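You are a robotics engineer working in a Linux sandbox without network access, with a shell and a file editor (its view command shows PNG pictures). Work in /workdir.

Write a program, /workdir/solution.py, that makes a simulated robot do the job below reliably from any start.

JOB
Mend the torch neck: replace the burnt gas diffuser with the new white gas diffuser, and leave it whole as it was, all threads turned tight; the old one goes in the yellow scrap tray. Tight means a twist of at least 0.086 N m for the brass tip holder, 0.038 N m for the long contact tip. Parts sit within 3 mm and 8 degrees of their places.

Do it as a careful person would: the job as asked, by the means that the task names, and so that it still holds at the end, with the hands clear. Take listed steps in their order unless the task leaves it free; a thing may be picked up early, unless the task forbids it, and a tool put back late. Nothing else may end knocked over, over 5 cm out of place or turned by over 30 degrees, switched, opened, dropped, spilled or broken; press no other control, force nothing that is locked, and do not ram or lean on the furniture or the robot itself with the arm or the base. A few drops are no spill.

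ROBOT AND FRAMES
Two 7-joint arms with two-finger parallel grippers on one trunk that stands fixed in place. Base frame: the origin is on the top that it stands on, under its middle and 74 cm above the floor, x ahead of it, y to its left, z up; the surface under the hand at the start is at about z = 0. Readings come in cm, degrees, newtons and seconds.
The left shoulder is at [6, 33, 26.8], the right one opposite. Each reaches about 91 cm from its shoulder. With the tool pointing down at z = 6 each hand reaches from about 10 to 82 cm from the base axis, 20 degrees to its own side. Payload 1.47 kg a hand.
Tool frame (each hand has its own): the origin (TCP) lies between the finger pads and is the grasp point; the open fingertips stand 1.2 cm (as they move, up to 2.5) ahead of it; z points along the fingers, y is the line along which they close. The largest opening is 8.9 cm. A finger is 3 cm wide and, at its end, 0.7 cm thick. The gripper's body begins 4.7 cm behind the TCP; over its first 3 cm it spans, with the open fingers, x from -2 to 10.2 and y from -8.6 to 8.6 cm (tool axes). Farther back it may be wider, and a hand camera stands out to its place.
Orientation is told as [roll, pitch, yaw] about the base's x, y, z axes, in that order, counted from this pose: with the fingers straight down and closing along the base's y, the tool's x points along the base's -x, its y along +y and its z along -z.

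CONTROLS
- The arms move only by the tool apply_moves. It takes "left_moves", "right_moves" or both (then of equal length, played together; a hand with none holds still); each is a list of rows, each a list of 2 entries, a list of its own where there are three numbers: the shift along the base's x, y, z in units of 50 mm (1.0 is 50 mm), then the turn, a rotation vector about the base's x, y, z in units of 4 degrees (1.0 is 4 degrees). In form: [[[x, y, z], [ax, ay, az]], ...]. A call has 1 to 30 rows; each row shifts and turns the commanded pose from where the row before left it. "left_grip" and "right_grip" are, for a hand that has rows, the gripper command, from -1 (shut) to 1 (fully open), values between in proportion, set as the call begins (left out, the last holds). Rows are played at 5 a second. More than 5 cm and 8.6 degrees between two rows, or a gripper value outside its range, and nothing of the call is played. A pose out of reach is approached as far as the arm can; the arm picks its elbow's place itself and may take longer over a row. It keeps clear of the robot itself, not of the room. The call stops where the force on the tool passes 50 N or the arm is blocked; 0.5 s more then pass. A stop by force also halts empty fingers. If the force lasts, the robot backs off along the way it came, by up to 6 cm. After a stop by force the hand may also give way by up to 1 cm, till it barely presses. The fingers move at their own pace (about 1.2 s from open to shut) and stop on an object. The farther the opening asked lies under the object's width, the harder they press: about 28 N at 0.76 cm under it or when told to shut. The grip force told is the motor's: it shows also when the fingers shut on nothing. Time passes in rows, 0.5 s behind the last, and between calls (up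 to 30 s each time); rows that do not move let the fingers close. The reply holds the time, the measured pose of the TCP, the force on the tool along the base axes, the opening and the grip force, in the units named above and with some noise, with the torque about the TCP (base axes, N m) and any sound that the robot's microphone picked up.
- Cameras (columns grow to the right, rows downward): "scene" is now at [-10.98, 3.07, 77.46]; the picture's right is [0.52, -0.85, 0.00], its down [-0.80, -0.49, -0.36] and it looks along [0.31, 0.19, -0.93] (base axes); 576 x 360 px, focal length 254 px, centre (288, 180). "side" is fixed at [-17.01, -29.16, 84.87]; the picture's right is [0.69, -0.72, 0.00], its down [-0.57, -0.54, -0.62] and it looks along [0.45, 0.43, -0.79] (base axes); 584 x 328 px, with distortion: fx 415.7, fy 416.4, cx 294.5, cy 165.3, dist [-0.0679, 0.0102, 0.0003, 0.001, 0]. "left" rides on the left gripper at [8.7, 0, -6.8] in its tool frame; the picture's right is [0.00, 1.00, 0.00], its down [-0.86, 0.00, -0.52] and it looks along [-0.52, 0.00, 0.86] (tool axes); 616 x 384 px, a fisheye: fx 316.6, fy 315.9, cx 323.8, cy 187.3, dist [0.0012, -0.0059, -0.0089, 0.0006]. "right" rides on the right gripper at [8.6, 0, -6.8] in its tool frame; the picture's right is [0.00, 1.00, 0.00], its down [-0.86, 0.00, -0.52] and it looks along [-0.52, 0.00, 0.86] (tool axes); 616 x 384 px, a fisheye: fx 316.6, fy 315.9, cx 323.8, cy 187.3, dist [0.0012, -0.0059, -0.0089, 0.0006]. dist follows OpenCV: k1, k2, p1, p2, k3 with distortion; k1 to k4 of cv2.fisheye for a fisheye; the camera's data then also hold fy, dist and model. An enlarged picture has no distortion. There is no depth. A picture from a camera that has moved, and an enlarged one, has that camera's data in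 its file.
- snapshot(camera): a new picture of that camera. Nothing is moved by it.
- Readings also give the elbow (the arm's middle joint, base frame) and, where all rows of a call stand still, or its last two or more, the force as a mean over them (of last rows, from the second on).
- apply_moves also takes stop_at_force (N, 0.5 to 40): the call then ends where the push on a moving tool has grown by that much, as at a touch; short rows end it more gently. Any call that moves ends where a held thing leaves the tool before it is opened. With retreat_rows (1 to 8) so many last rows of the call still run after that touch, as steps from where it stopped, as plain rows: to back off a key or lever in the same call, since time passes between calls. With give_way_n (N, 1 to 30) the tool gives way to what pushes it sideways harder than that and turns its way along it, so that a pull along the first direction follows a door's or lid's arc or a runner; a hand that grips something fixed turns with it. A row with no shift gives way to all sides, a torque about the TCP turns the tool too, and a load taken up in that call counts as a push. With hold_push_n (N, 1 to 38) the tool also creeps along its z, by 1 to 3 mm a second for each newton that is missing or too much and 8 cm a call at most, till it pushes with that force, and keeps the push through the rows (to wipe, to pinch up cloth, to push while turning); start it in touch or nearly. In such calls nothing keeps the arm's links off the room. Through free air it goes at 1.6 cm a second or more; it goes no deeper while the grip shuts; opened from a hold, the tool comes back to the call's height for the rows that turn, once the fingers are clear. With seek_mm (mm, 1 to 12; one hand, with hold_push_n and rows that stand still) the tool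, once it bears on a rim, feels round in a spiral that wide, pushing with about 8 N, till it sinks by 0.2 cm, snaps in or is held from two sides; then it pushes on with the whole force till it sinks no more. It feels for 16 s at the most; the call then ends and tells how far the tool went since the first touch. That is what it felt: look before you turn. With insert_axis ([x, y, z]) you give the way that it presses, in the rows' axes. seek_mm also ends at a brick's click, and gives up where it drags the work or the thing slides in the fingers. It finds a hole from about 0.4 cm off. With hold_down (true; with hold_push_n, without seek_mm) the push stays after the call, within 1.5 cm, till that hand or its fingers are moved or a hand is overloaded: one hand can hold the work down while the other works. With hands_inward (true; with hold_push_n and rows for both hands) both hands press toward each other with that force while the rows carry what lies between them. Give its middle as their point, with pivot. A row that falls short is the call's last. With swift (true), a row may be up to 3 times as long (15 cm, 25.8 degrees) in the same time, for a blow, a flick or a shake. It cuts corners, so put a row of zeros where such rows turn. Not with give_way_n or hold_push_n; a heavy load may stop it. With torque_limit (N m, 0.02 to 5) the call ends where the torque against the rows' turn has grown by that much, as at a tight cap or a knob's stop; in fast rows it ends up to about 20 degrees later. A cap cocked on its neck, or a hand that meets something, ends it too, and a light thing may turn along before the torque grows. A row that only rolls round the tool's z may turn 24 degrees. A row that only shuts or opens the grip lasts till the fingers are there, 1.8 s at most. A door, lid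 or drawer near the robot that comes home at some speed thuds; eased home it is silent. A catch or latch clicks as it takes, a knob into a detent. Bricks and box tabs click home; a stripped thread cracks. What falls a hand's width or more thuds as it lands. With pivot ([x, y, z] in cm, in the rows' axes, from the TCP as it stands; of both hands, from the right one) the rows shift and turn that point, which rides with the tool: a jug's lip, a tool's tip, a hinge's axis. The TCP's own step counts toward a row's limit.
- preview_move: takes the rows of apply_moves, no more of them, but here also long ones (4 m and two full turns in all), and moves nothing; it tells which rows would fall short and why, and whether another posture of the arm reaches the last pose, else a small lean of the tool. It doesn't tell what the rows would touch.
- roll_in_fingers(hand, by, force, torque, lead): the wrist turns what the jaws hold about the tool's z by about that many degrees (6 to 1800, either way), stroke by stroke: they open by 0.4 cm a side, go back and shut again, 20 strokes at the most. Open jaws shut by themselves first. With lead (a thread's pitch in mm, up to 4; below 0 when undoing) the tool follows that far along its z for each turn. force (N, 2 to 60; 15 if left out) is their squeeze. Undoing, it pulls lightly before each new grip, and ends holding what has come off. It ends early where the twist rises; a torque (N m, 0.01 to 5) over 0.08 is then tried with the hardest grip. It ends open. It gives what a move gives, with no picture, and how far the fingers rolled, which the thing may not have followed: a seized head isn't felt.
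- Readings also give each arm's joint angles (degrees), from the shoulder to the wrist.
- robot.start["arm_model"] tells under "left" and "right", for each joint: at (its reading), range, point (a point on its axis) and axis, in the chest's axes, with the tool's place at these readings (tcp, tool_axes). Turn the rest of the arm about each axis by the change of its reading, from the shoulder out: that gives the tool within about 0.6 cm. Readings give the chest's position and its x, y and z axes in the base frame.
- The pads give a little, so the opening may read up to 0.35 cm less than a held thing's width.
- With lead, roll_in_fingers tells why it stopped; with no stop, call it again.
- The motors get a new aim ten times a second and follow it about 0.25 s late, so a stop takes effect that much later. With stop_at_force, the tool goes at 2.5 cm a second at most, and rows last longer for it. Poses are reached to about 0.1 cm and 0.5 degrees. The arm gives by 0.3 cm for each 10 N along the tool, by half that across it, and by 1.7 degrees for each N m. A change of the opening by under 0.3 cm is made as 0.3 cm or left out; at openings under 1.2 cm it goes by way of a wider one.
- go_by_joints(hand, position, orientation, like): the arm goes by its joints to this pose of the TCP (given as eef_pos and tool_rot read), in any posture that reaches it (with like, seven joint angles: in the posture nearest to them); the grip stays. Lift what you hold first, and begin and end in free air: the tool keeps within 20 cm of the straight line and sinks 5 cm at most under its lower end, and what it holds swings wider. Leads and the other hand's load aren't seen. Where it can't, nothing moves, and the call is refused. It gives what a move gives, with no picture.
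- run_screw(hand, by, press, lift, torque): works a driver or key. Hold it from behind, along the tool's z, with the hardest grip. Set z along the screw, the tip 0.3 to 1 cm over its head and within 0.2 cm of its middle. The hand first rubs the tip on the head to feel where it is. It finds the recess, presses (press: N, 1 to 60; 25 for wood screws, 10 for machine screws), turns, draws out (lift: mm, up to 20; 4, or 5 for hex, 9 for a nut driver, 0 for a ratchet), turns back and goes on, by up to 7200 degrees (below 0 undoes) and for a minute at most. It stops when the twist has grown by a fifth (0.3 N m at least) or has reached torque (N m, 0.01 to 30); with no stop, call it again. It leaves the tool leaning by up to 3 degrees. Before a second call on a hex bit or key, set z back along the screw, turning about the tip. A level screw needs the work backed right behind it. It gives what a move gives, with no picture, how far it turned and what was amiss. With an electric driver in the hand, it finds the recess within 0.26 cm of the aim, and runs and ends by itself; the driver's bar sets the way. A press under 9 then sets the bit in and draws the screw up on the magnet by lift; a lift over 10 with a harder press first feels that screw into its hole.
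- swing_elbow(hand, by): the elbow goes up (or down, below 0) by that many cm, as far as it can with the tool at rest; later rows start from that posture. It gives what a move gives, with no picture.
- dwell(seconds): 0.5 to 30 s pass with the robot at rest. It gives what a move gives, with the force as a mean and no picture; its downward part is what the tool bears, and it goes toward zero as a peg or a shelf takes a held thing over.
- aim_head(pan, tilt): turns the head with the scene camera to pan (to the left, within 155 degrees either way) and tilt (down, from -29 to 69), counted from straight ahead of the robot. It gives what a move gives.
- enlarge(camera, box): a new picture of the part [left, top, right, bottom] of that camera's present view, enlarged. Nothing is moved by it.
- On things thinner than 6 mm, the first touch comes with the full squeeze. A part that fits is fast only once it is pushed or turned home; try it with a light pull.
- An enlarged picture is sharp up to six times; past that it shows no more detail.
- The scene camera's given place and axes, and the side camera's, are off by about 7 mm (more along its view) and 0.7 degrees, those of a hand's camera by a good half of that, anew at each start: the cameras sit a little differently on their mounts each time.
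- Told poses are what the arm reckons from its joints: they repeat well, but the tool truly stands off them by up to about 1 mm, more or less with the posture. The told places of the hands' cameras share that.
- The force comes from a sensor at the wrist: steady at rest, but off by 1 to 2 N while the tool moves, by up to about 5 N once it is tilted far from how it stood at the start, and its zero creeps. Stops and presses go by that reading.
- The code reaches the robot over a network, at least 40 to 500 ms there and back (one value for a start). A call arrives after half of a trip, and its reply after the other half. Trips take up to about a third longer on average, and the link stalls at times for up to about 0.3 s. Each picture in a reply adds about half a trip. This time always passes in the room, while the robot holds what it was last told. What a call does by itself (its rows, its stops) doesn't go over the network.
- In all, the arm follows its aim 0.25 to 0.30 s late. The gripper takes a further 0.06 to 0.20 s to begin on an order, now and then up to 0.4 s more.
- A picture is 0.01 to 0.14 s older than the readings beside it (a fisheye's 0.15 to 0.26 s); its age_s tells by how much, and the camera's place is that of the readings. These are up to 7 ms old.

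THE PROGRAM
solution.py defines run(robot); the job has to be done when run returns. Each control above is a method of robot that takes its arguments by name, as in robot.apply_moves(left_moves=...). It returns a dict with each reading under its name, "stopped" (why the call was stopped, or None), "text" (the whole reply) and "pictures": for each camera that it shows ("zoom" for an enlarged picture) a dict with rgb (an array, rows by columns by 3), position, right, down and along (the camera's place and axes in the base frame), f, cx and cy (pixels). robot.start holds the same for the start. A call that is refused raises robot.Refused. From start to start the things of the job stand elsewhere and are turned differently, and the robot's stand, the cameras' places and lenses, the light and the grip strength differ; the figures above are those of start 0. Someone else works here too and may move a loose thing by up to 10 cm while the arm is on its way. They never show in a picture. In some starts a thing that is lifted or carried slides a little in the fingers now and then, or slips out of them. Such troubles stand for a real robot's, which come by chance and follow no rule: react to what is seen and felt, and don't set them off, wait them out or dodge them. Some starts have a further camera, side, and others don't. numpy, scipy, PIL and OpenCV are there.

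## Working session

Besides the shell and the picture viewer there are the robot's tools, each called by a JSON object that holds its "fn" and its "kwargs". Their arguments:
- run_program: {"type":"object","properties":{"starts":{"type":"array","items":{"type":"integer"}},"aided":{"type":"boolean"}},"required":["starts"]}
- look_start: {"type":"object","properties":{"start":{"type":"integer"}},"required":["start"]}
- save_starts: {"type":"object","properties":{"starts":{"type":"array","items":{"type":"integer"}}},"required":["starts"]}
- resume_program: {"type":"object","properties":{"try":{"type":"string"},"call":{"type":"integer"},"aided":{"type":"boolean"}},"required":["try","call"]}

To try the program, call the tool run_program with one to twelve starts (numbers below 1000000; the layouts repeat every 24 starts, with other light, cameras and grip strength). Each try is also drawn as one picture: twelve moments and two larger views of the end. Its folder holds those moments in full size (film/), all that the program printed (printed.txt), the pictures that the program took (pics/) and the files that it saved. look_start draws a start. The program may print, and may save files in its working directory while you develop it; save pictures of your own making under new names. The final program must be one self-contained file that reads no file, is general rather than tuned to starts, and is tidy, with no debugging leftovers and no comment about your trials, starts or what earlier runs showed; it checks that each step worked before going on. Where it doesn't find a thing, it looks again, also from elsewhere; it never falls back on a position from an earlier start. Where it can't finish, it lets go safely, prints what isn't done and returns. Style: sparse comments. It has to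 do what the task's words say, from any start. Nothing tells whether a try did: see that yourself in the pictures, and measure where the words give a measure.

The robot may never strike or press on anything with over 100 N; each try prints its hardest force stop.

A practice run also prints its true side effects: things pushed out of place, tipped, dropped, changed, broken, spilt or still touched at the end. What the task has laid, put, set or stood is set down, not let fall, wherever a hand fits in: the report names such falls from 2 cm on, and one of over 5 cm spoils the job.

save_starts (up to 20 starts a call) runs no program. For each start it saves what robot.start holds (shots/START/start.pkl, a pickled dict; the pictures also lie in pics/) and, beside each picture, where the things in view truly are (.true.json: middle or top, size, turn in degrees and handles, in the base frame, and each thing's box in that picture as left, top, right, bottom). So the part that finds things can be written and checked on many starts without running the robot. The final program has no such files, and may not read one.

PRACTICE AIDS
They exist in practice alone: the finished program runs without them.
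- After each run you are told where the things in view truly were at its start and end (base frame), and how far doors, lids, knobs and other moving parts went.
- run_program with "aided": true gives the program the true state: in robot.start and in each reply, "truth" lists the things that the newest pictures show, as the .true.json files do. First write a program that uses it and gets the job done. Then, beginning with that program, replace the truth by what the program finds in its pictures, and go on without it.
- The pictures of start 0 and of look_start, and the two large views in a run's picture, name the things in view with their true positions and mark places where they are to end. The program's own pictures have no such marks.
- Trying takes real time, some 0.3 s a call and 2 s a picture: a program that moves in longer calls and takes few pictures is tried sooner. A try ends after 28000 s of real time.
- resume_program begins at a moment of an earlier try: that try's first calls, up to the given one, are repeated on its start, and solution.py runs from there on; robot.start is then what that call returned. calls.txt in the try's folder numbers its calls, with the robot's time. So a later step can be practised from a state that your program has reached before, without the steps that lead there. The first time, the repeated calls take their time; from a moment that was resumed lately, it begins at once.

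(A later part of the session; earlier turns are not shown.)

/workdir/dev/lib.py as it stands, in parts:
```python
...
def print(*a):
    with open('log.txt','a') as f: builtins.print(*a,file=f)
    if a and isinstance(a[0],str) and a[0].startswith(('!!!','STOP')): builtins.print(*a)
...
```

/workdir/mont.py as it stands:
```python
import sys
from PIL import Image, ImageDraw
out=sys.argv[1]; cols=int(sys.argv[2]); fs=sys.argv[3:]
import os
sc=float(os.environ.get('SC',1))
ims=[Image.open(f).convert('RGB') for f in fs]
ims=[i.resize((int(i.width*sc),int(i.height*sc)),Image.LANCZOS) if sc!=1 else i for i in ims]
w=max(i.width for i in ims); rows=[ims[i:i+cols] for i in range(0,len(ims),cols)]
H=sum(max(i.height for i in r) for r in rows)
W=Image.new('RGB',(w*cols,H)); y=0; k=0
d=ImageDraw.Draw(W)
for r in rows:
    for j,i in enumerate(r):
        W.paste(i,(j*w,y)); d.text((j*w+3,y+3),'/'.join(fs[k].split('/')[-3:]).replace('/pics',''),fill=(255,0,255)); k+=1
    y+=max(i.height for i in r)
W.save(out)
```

View /workdir/v/a.png

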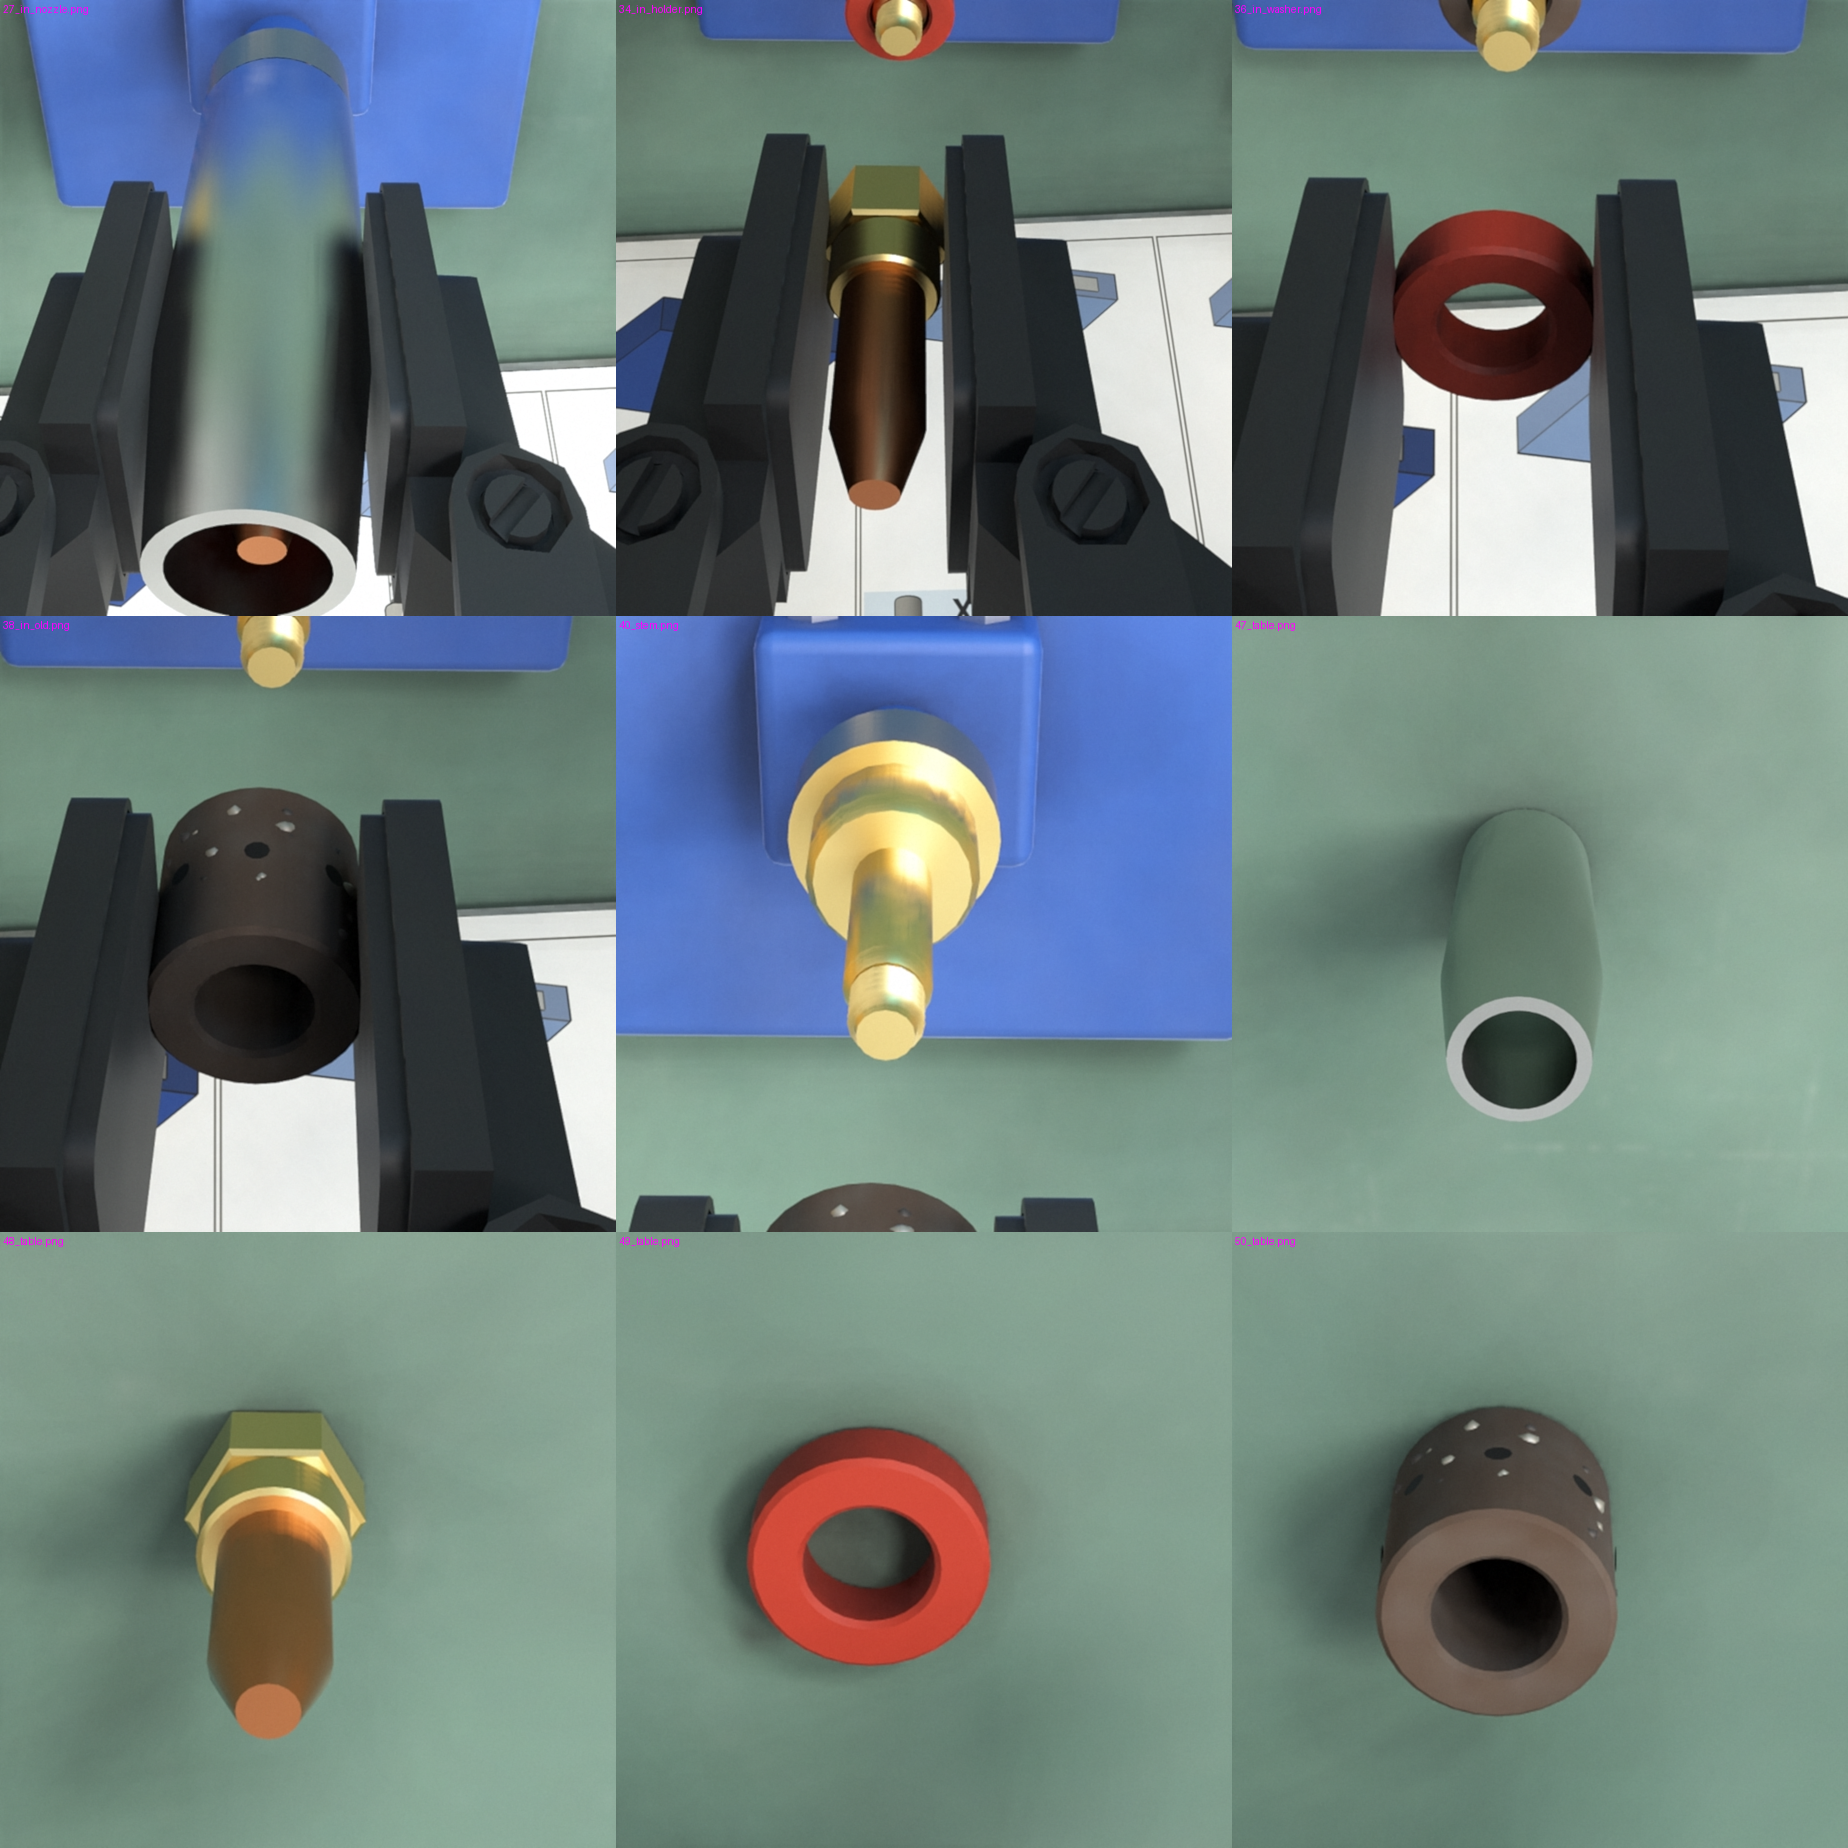

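View /workdir/v/b.png

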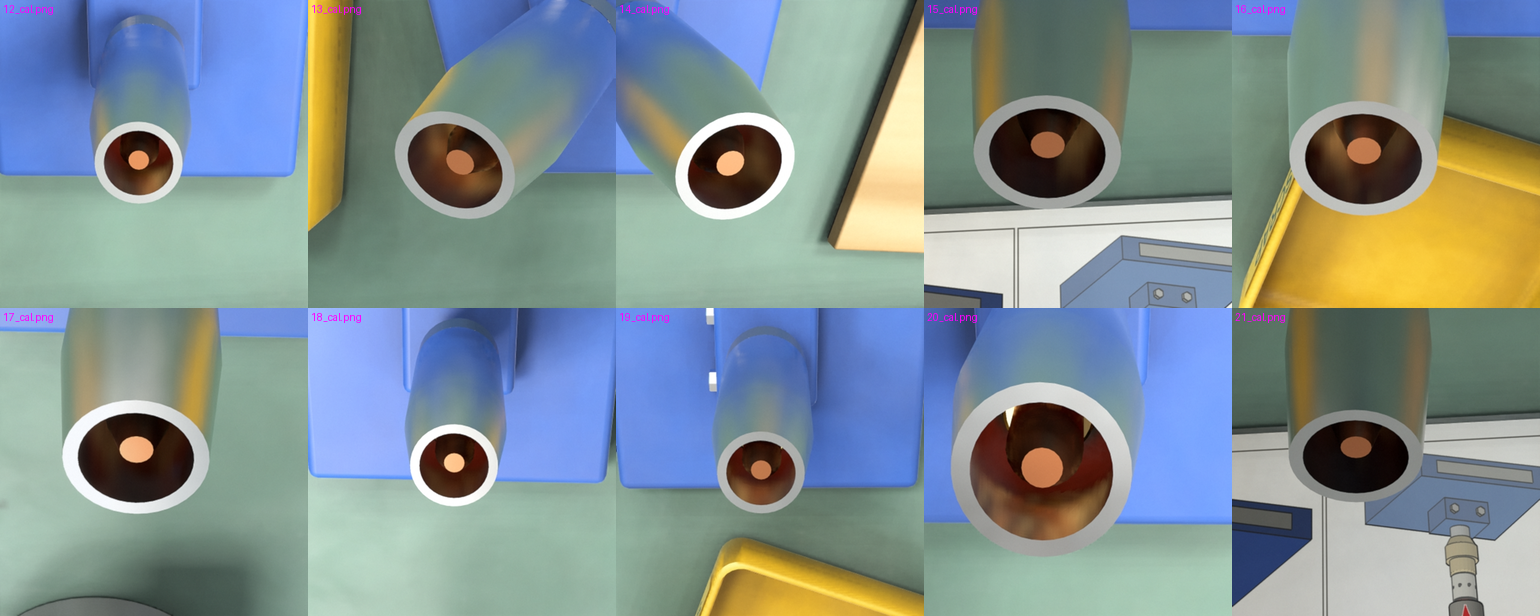

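```bash
cd /workdir; python3 - <<'E'
import pickle,numpy as np
D=pickle.load(open('runs/015_start1/data.pkl','rb'))
for i in (12,22,28,41,47):
    d=D[i]; c={k:(np.round(v,4).tolist() if k not in('rgb','model') else None) for k,v in d['cam'].items() if not isinstance(v,str)}
    print(i,d['tag'],c); h=d['hand']; print('  ',d['last'][h+'_eef_pos'],d['last'][h+'_tool_rot'])
T=D[12]['truth']
for t in T: print(t)
import glob,json
for s in range(24):
    for f in glob.glob(f'shots/{s}/pics/*.true.json'):
        J=json.load(open(f)); J=J if isinstance(J,list) else J.get('things')
        w=[t for t in J if 'white' in t['name']]
        if w: print(s,{k:v for k,v in w[0].items() if k in('tilt','yaw','centre')},end='; '); break
E
```

```text
12 cal {'position': [15.79, -2.05, 35.12], 'right': [-0.0021, 1.0, 0.0004], 'down': [0.8548, 0.0016, 0.5189], 'along': [0.5189, 0.0015, -0.8548], 'f': 1795.3, 'cx': 306.6, 'cy': 582.9, 'age_s': 0.186, 'rgb': None}
   [24.43, -1.92, 28.44] [0.0, 0.0, 0.1]
22 side {'position': [24.0, 19.36, 23.8], 'right': [0.9994, 0.0345, -0.009], 'down': [0.0185, -0.286, 0.9581], 'along': [0.0305, -0.9577, -0.2864], 'f': 316.6, 'cx': 323.8, 'cy': 187.3, 'fy': 315.9, 'dist': [0.0012, -0.0059, -0.0089, 0.0006], 'age_s': 0.195, 'rgb': None}
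   [24.41, 8.39, 24.56] [-0.8, -42.2, -87.5]
28 s_stack {'position': [24.0, 19.36, 23.8], 'right': [0.9994, 0.0343, -0.009], 'down': [0.0185, -0.2861, 0.958], 'along': [0.0303, -0.9576, -0.2865], 'f': 1747.5, 'cx': 318.7, 'cy': 706.4, 'age_s': 0.195, 'rgb': None}
   [24.41, 8.39, 24.57] [-0.8, -42.2, -87.5]
41 gripper 8.9 0 {'position': [23.98, 19.29, 23.78], 'right': [0.9994, 0.034, -0.009], 'down': [0.0184, -0.2856, 0.9581], 'along': [0.03, -0.9577, -0.286], 'f': 316.6, 'cx': 323.8, 'cy': 187.3, 'fy': 315.9, 'dist': [0.0012, -0.0059, -0.0089, 0.0006], 'age_s': 0.183, 'rgb': None}
   [24.37, 8.32, 24.57] [-0.8, -42.2, -87.5]
47 table {'position': [26.41, -50.19, 20.68], 'right': [-0.0028, 1.0, 0.0044], 'down': [0.856, 0.0001, 0.5169], 'along': [0.5169, 0.0052, -0.856], 'f': 994.1, 'cx': 303.6, 'cy': 440.2, 'age_s': 0.206, 'rgb': None}
   [35.06, -50.04, 13.95] [0.3, 0.1, 0.2]
{'name': 'white gas diffuser', 'centre': [28.6, 15.2, 1.9], 'size': [2.0, 2.0, 2.0], 'yaw': -93.0, 'tilt': 0, 'foot_top_z': [0.9, 2.9]}
{'name': 'brass tip holder', 'centre': [24.5, -2.0, 11.1], 'size': [1.6, 1.6, 1.6], 'yaw': -90.0, 'tilt': 0, 'foot_top_z': [10.3, 11.9]}
{'name': 'long contact tip', 'centre': [24.5, -2.0, 12.9], 'size': [1.0, 1.0, 2.9], 'yaw': -90.0, 'tilt': 0, 'foot_top_z': [11.4, 14.3]}
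{'name': 'push-on nozzle', 'centre': [24.5, -2.0, 10.5], 'size': [2.8, 2.8, 8.0], 'yaw': -90.0, 'tilt': 0, 'foot_top_z': [6.5, 14.5]}
{'name': 'scrap tray', 'top': [25.9, -17.6, 0.4], 'size': [10.4, 10.4], 'yaw': -110.0}
{'name': 'torch neck stand', 'centre': [24.5, -2.0, 5.6], 'size': [12.0, 12.0, 11.1], 'yaw': -90.0, 'tilt': 0, 'foot_top_z': [0.0, 11.1]}
{'name': 'leaflet', 'centre': [48.4, -2.9, 12.8], 'size': [42.0, 18.8, 25.7], 'yaw': -86.0, 'tilt': 0, 'foot_top_z': [0.0, 25.7]}
{'name': 'yellow scrap tray', 'centre': [25.9, -17.6, 1.4], 'size': [11.0, 11.0, 2.8], 'yaw': -110.0, 'tilt': 0, 'foot_top_z': [0.0, 2.8]}
{'name': 'spares board', 'centre': [28.6, 15.2, 0.9], 'size': [12.0, 12.0, 1.7], 'yaw': -93.0, 'tilt': 0, 'foot_top_z': [0.0, 1.7]}
{'name': 'orange spatter blanket', 'centre': [24.5, 48.9, 2.3], 'corners': [[15.9, 49.2, 1.6], [19.7, 35.6, 2.7], [38.1, 53.9, 1.4], [31.9, 64.5, 0.6]], 'top_z': 7.5, 'own_corners': [[22.6, 50.0, 0.1], [19.7, 35.6, 2.7], [24.0, 47.9, 6.7], [31.9, 64.5, 0.6]], 'lies_open': 0.24}
{'name': 'blanket weight', 'centre': [32.3, 68.5, 2.3], 'size': [4.0, 4.0, 4.6], 'yaw': -90.0, 'tilt': 0, 'foot_top_z': [0.0, 4.6]}
{'name': 'blanket weight', 'centre': [25.1, 69.3, 2.3], 'size': [4.0, 4.0, 4.6], 'yaw': -90.0, 'tilt': 0, 'foot_top_z': [0.0, 4.6]}
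{'name': 'blanket weight', 'centre': [17.8, 68.5, 2.3], 'size': [4.0, 4.0, 4.6], 'yaw': -90.0, 'tilt': 0, 'foot_top_z': [0.0, 4.6]}
{'name': 'blanket weight', 'centre': [10.6, 69.3, 2.3], 'size': [4.0, 4.0, 4.6], 'yaw': -90.0, 'tilt': 0, 'foot_top_z': [0.0, 4.6]}
{'name': 'weight rack', 'centre': [21.5, 77.5, 0.9], 'size': [6.4, 23.6, 1.7], 'yaw': -90.0, 'tilt': 0, 'foot_top_z': [0.0, 1.7]}
0 {'centre': [29.0, 26.3, 1.9], 'yaw': -94.0, 'tilt': 0}; 1 {'centre': [28.6, 15.2, 1.9], 'yaw': -93.0, 'tilt': 0}; 2 {'centre': [25.1, 10.3, 1.9], 'yaw': -111.0, 'tilt': 0}; 3 {'centre': [26.0, 25.8, 1.9], 'yaw': -79.0, 'tilt': 0}; 4 {'centre': [26.3, 14.5, 1.9], 'yaw': -109.0, 'tilt': 0}; 5 {'centre': [24.4, 25.2, 1.9], 'yaw': -120.0, 'tilt': 0}; 6 {'centre': [23.4, 17.0, 1.9], 'yaw': -124.0, 'tilt': 0}; 7 {'centre': [25.0, 17.2, 1.9], 'yaw': -55.0, 'tilt': 0}; 8 {'centre': [27.2, 12.8, 1.9], 'yaw': -82.0, 'tilt': 0}; 9 {'centre': [23.6, 15.9, 1.9], 'yaw': -108.0, 'tilt': 0}; 10 {'centre': [25.6, 7.6, 1.9], 'yaw': -86.0, 'tilt': 0}; 11 {'centre': [28.5, 7.9, 1.9], 'yaw': -94.0, 'tilt': 0}; 12 {'centre': [22.5, 21.2, 1.9], 'yaw': -101.0, 'tilt': 0}; 13 {'centre': [22.1, 13.8, 1.9], 'yaw': -91.0, 'tilt': 0}; 14 {'centre': [24.9, 17.1, 1.9], 'yaw': -66.0, 'tilt': 0}; 15 {'centre': [23.4, 16.0, 1.9], 'yaw': -115.0, 'tilt': 0}; 16 {'centre': [26.1, 15.2, 1.9], 'yaw': -111.0, 'tilt': 0}; 17 {'centre': [22.1, 12.8, 1.9], 'yaw': -94.0, 'tilt': 0}; 18 {'centre': [22.3, 15.4, 1.9], 'yaw': -63.0, 'tilt': 0}; 19 {'centre': [25.1, 13.6, 1.9], 'yaw': -95.0, 'tilt': 0}; 20 {'centre': [26.6, 16.5, 1.9], 'yaw': -101.0, 'tilt': 0}; 21 {'centre': [28.4, 26.5, 1.9], 'yaw': -95.0, 'tilt': 0}; 22 {'centre': [26.8, 11.9, 1.9], 'yaw': -93.0, 'tilt': 0}; 23 {'centre': [16.9, 22.5, 1.9], 'yaw': -84.0, 'tilt':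 0}; 
```

```bash
cd /workdir/runs/015_start1/d; SC=0.75 python3 /workdir/mont.py /workdir/v/a.png 4 23_*.png 24_*.png 25_*.png 26_* 31_* 33_* 32_* 22_* 4[1-6]_*
```

```text
(no output)
```

View /workdir/v/a.png

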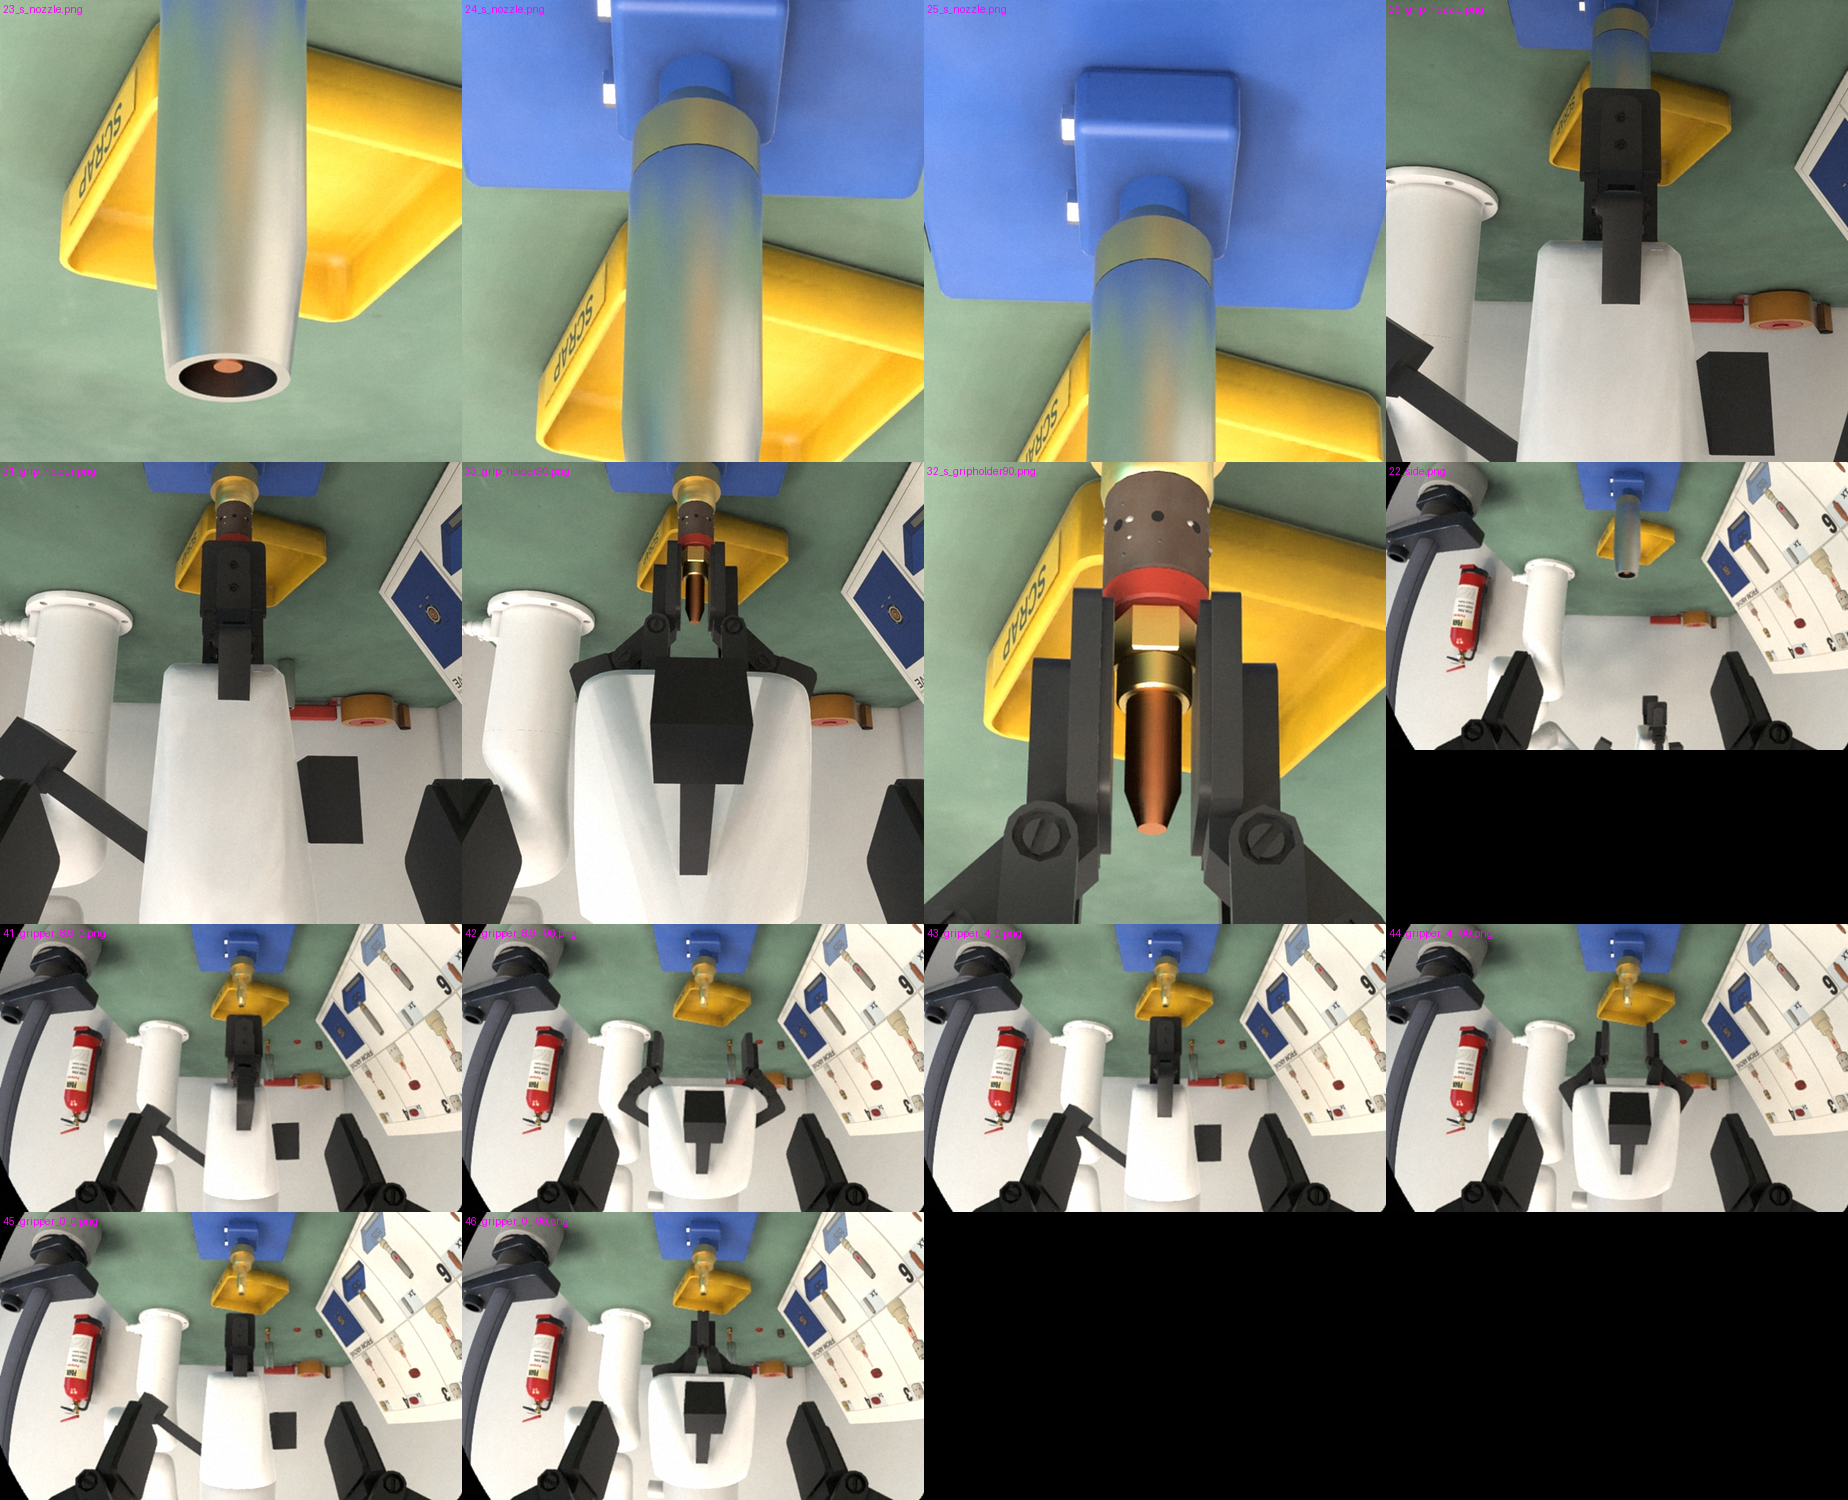

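```bash
cd /workdir; cat > dev/v0.py <<'E'
import numpy as np, cv2
from scipy.spatial.transform import Rotation as Rot
from scipy.optimize import least_squares
UP=np.array([0,0,1.])
def unit(v):
    v=np.asarray(v,float); return v/np.linalg.norm(v,axis=-1,keepdims=True)
class View:
    def __init__(s,pic,fix=np.zeros(6)):
        s.pic=pic; s.rgb=pic['rgb']
        u,_,vt=np.linalg.svd(np.array([pic['right'],pic['down'],pic['along']],float))
        s.told=u@vt; s.remount(fix)
        s.f=np.array([pic['f'],pic.get('fy',pic['f'])]); s.c=np.array([pic['cx'],pic['cy']])
    def remount(s,fix):
        s.origin=np.array(s.pic['position'])+fix[:3]@s.told
        s.axes=Rot.from_rotvec(fix[3:]).as_matrix()@s.told
    def project(s,P):
        q=(np.asarray(P,float)-s.origin)@s.axes.T
        return s.c+s.f*q[...,:2]/q[...,2:]
    def ray(s,uv):
        q=(np.asarray(uv,float)-s.c)/s.f
        return unit(np.concatenate([q,np.ones(q.shape[:-1]+(1,))],-1)@s.axes)
    def on_plane(s,uv,z):
        d=s.ray(uv); return s.origin+d*((z-s.origin[2])/d[...,2:])
def circ_edges(v,C,r,w,sign=0,n=72,arc=None):
    t=np.linspace(0,2*np.pi,n,endpoint=False) if arc is None else np.linspace(*arc,n)
    e=np.c_[np.cos(t),np.sin(t),0*t]
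    uv=v.project(C+r*e); tg=v.project(C+r*np.c_[np.cos(t+1e-3),np.sin(t+1e-3),0*t])-uv
    nn=unit(np.c_[tg[:,1],-tg[:,0]]); nn*=np.sign(((uv-v.project(C))*nn).sum(1))[:,None]
    k=np.arange(-w,w+.1,.5)
    m=(uv[:,None]+k[None,:,None]*nn[:,None]).astype('f4')
    im=cv2.GaussianBlur(v.rgb.astype('f4'),(0,0),1)
    p=cv2.remap(im,m[...,0],m[...,1],cv2.INTER_LINEAR,borderMode=cv2.BORDER_REPLICATE)
    g=np.gradient(p,axis=1); g=np.linalg.norm(g,axis=2) if sign==0 else sign*g.sum(2)
    i=g[:,1:-1].argmax(1)+1; a,b,c=[g[np.arange(n),i+j] for j in(-1,0,1)]
    off=k[i]+.5*np.clip(.5*(a-c)/(a-2*b+c-1e-9),-1,1)
    return uv+off[:,None]*nn
E
cat > dev/t1.py <<'E'
import sys; sys.path.insert(0,'dev')
from v0 import *
import pickle
np.set_printoptions(precision=3,suppress=True,linewidth=150)
FIX={}
for s in (1,9,16):
    D=pickle.load(open(f'runs/015_start{s}/data.pkl','rb'))
    S=np.array([t for t in D[12]['truth'] if t['name']=='push-on nozzle'][0]['centre']); S[2]=14.5
    for h in('left','right'):
        V=[View(d['cam']) for d in D if d['tag']=='cal' and d['hand']==h]
        E=[];O=[]
        for v in V:
            g=v.rgb.astype(int); m=((g[...,0]-g[...,2]>50)&(g[...,0]>g[...,1]*1.2)&(g[...,0]>130)).astype('u1')
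            m=cv2.erode(m,np.ones((9,9),'u1')); n,l,st,ce=cv2.connectedComponentsWithStats(m)
            k=1+np.argmin([np.linalg.norm(ce[i]-v.project(S))+1000*(st[i,4]<100) for i in range(1,n)])
            C=v.on_plane(ce[k],14.3); C[2]=14.5; r=.95
            for w in(14,6,3):
                e=circ_edges(v,C,r,w,1); P=v.on_plane(e,14.5)
                x=least_squares(lambda x:np.hypot(*(P[:,:2]-x[:2]).T)-x[2],[C[0],C[1],r],loss='cauchy',f_scale=.01).x
                C=np.array([x[0],x[1],14.5]); r=x[2]
            E.append(e); O.append(circ_edges(v,C,r*1.27,7,0))
        for mode in('truth','free','freez'):
            def res(x):
                out=[]
                C=S if mode=='truth' else np.array([x[6],x[7],14.5 if mode=='free' else x[10]])
                for v,e,o in zip(V,E,O):
                    v.remount(x[:6])
                    for ee,r in((e,x[8]),(o,x[9])):
                        P=v.on_plane(ee,C[2]); out.append(np.hypot(*(P-C)[:,:2].T)-r)
                return np.concatenate(out)
            R=least_squares(res,[0]*6+[S[0],S[1],.95,1.2,14.5],loss='soft_l1',f_scale=.03,x_scale=[1,1,1,.05,.05,.05,1,1,1,1,1])
            x=R.x; print(s,h,mode,x[:3],np.degrees(x[3:6]),x[6:8]-S[:2],x[8:],'rms',np.sqrt(np.mean(R.fun**2)).round(4))
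            FIX[s,h,mode]=x
pickle.dump(FIX,open('dev/fix.pkl','wb'))
E
python3 dev/t1.py
```

```text
1 left truth [ 0.09  -0.021  0.379] [-0.838  0.126  0.093] [-1.542 -0.31 ] [ 0.865  1.088 14.5  ] rms 0.953
1 left free [ 0.184 -0.042  0.41 ] [-0.622  0.292  0.029] [0.046 0.071] [ 0.861  1.085 14.5  ] rms 0.957
1 left freez [ 0.113 -6.921 11.959] [-1.028  0.054  0.051] [0.058 0.078] [0.862 1.085 1.03 ] rms 0.9133
1 right truth [ 0.593 -0.017  0.09 ] [-0.19   0.694  0.158] [1.105 0.438] [ 0.853  1.082 14.5  ] rms 0.0642
1 right free [0.445 0.013 0.122] [-0.176  0.341  0.242] [ 0.041 -0.09 ] [ 0.851  1.079 14.5  ] rms 0.0157
1 right freez [ 0.428  1.081 -1.64 ] [-0.175  0.281  0.262] [ 0.038 -0.091] [ 0.85   1.079 16.564] rms 0.0153
9 left truth [-0.081  0.094 -0.379] [-1.113 -0.204 -0.151] [ 5.672 -3.281] [ 0.863  1.089 14.5  ] rms 0.9336
9 left free [-0.084  0.112 -0.369] [-1.157 -0.203 -0.145] [ 0.011 -0.004] [ 0.864  1.089 14.5  ] rms 0.9334
9 left freez [  0.119 -45.52   78.385] [-7.878 -0.109  0.275] [0.235 0.031] [  0.874   1.08  -77.123] rms 0.5698Traceback (most recent call last):
  File "/workdir/dev/t1.py", line 15, in <module>
    k=1+np.argmin([np.linalg.norm(ce[i]-v.project(S))+1000*(st[i,4]<100) for i in range(1,n)])
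        ~~~~~~~~~^^^^^^^^^^^^^^^^^^^^^^^^^^^^^^^^^^^^^^^^^^^^^^^^^^^^^^^^^^^^^^^^^^^^^^^^^^^^^
    return _wrapfunc(a, 'argmin', axis=axis, out=out, **kwds)
    return _wrapit(obj, method, *args, **kwds)
    result = getattr(arr, method)(*args, **kwds)
ValueError: attempt to get argmin of an empty sequence
```

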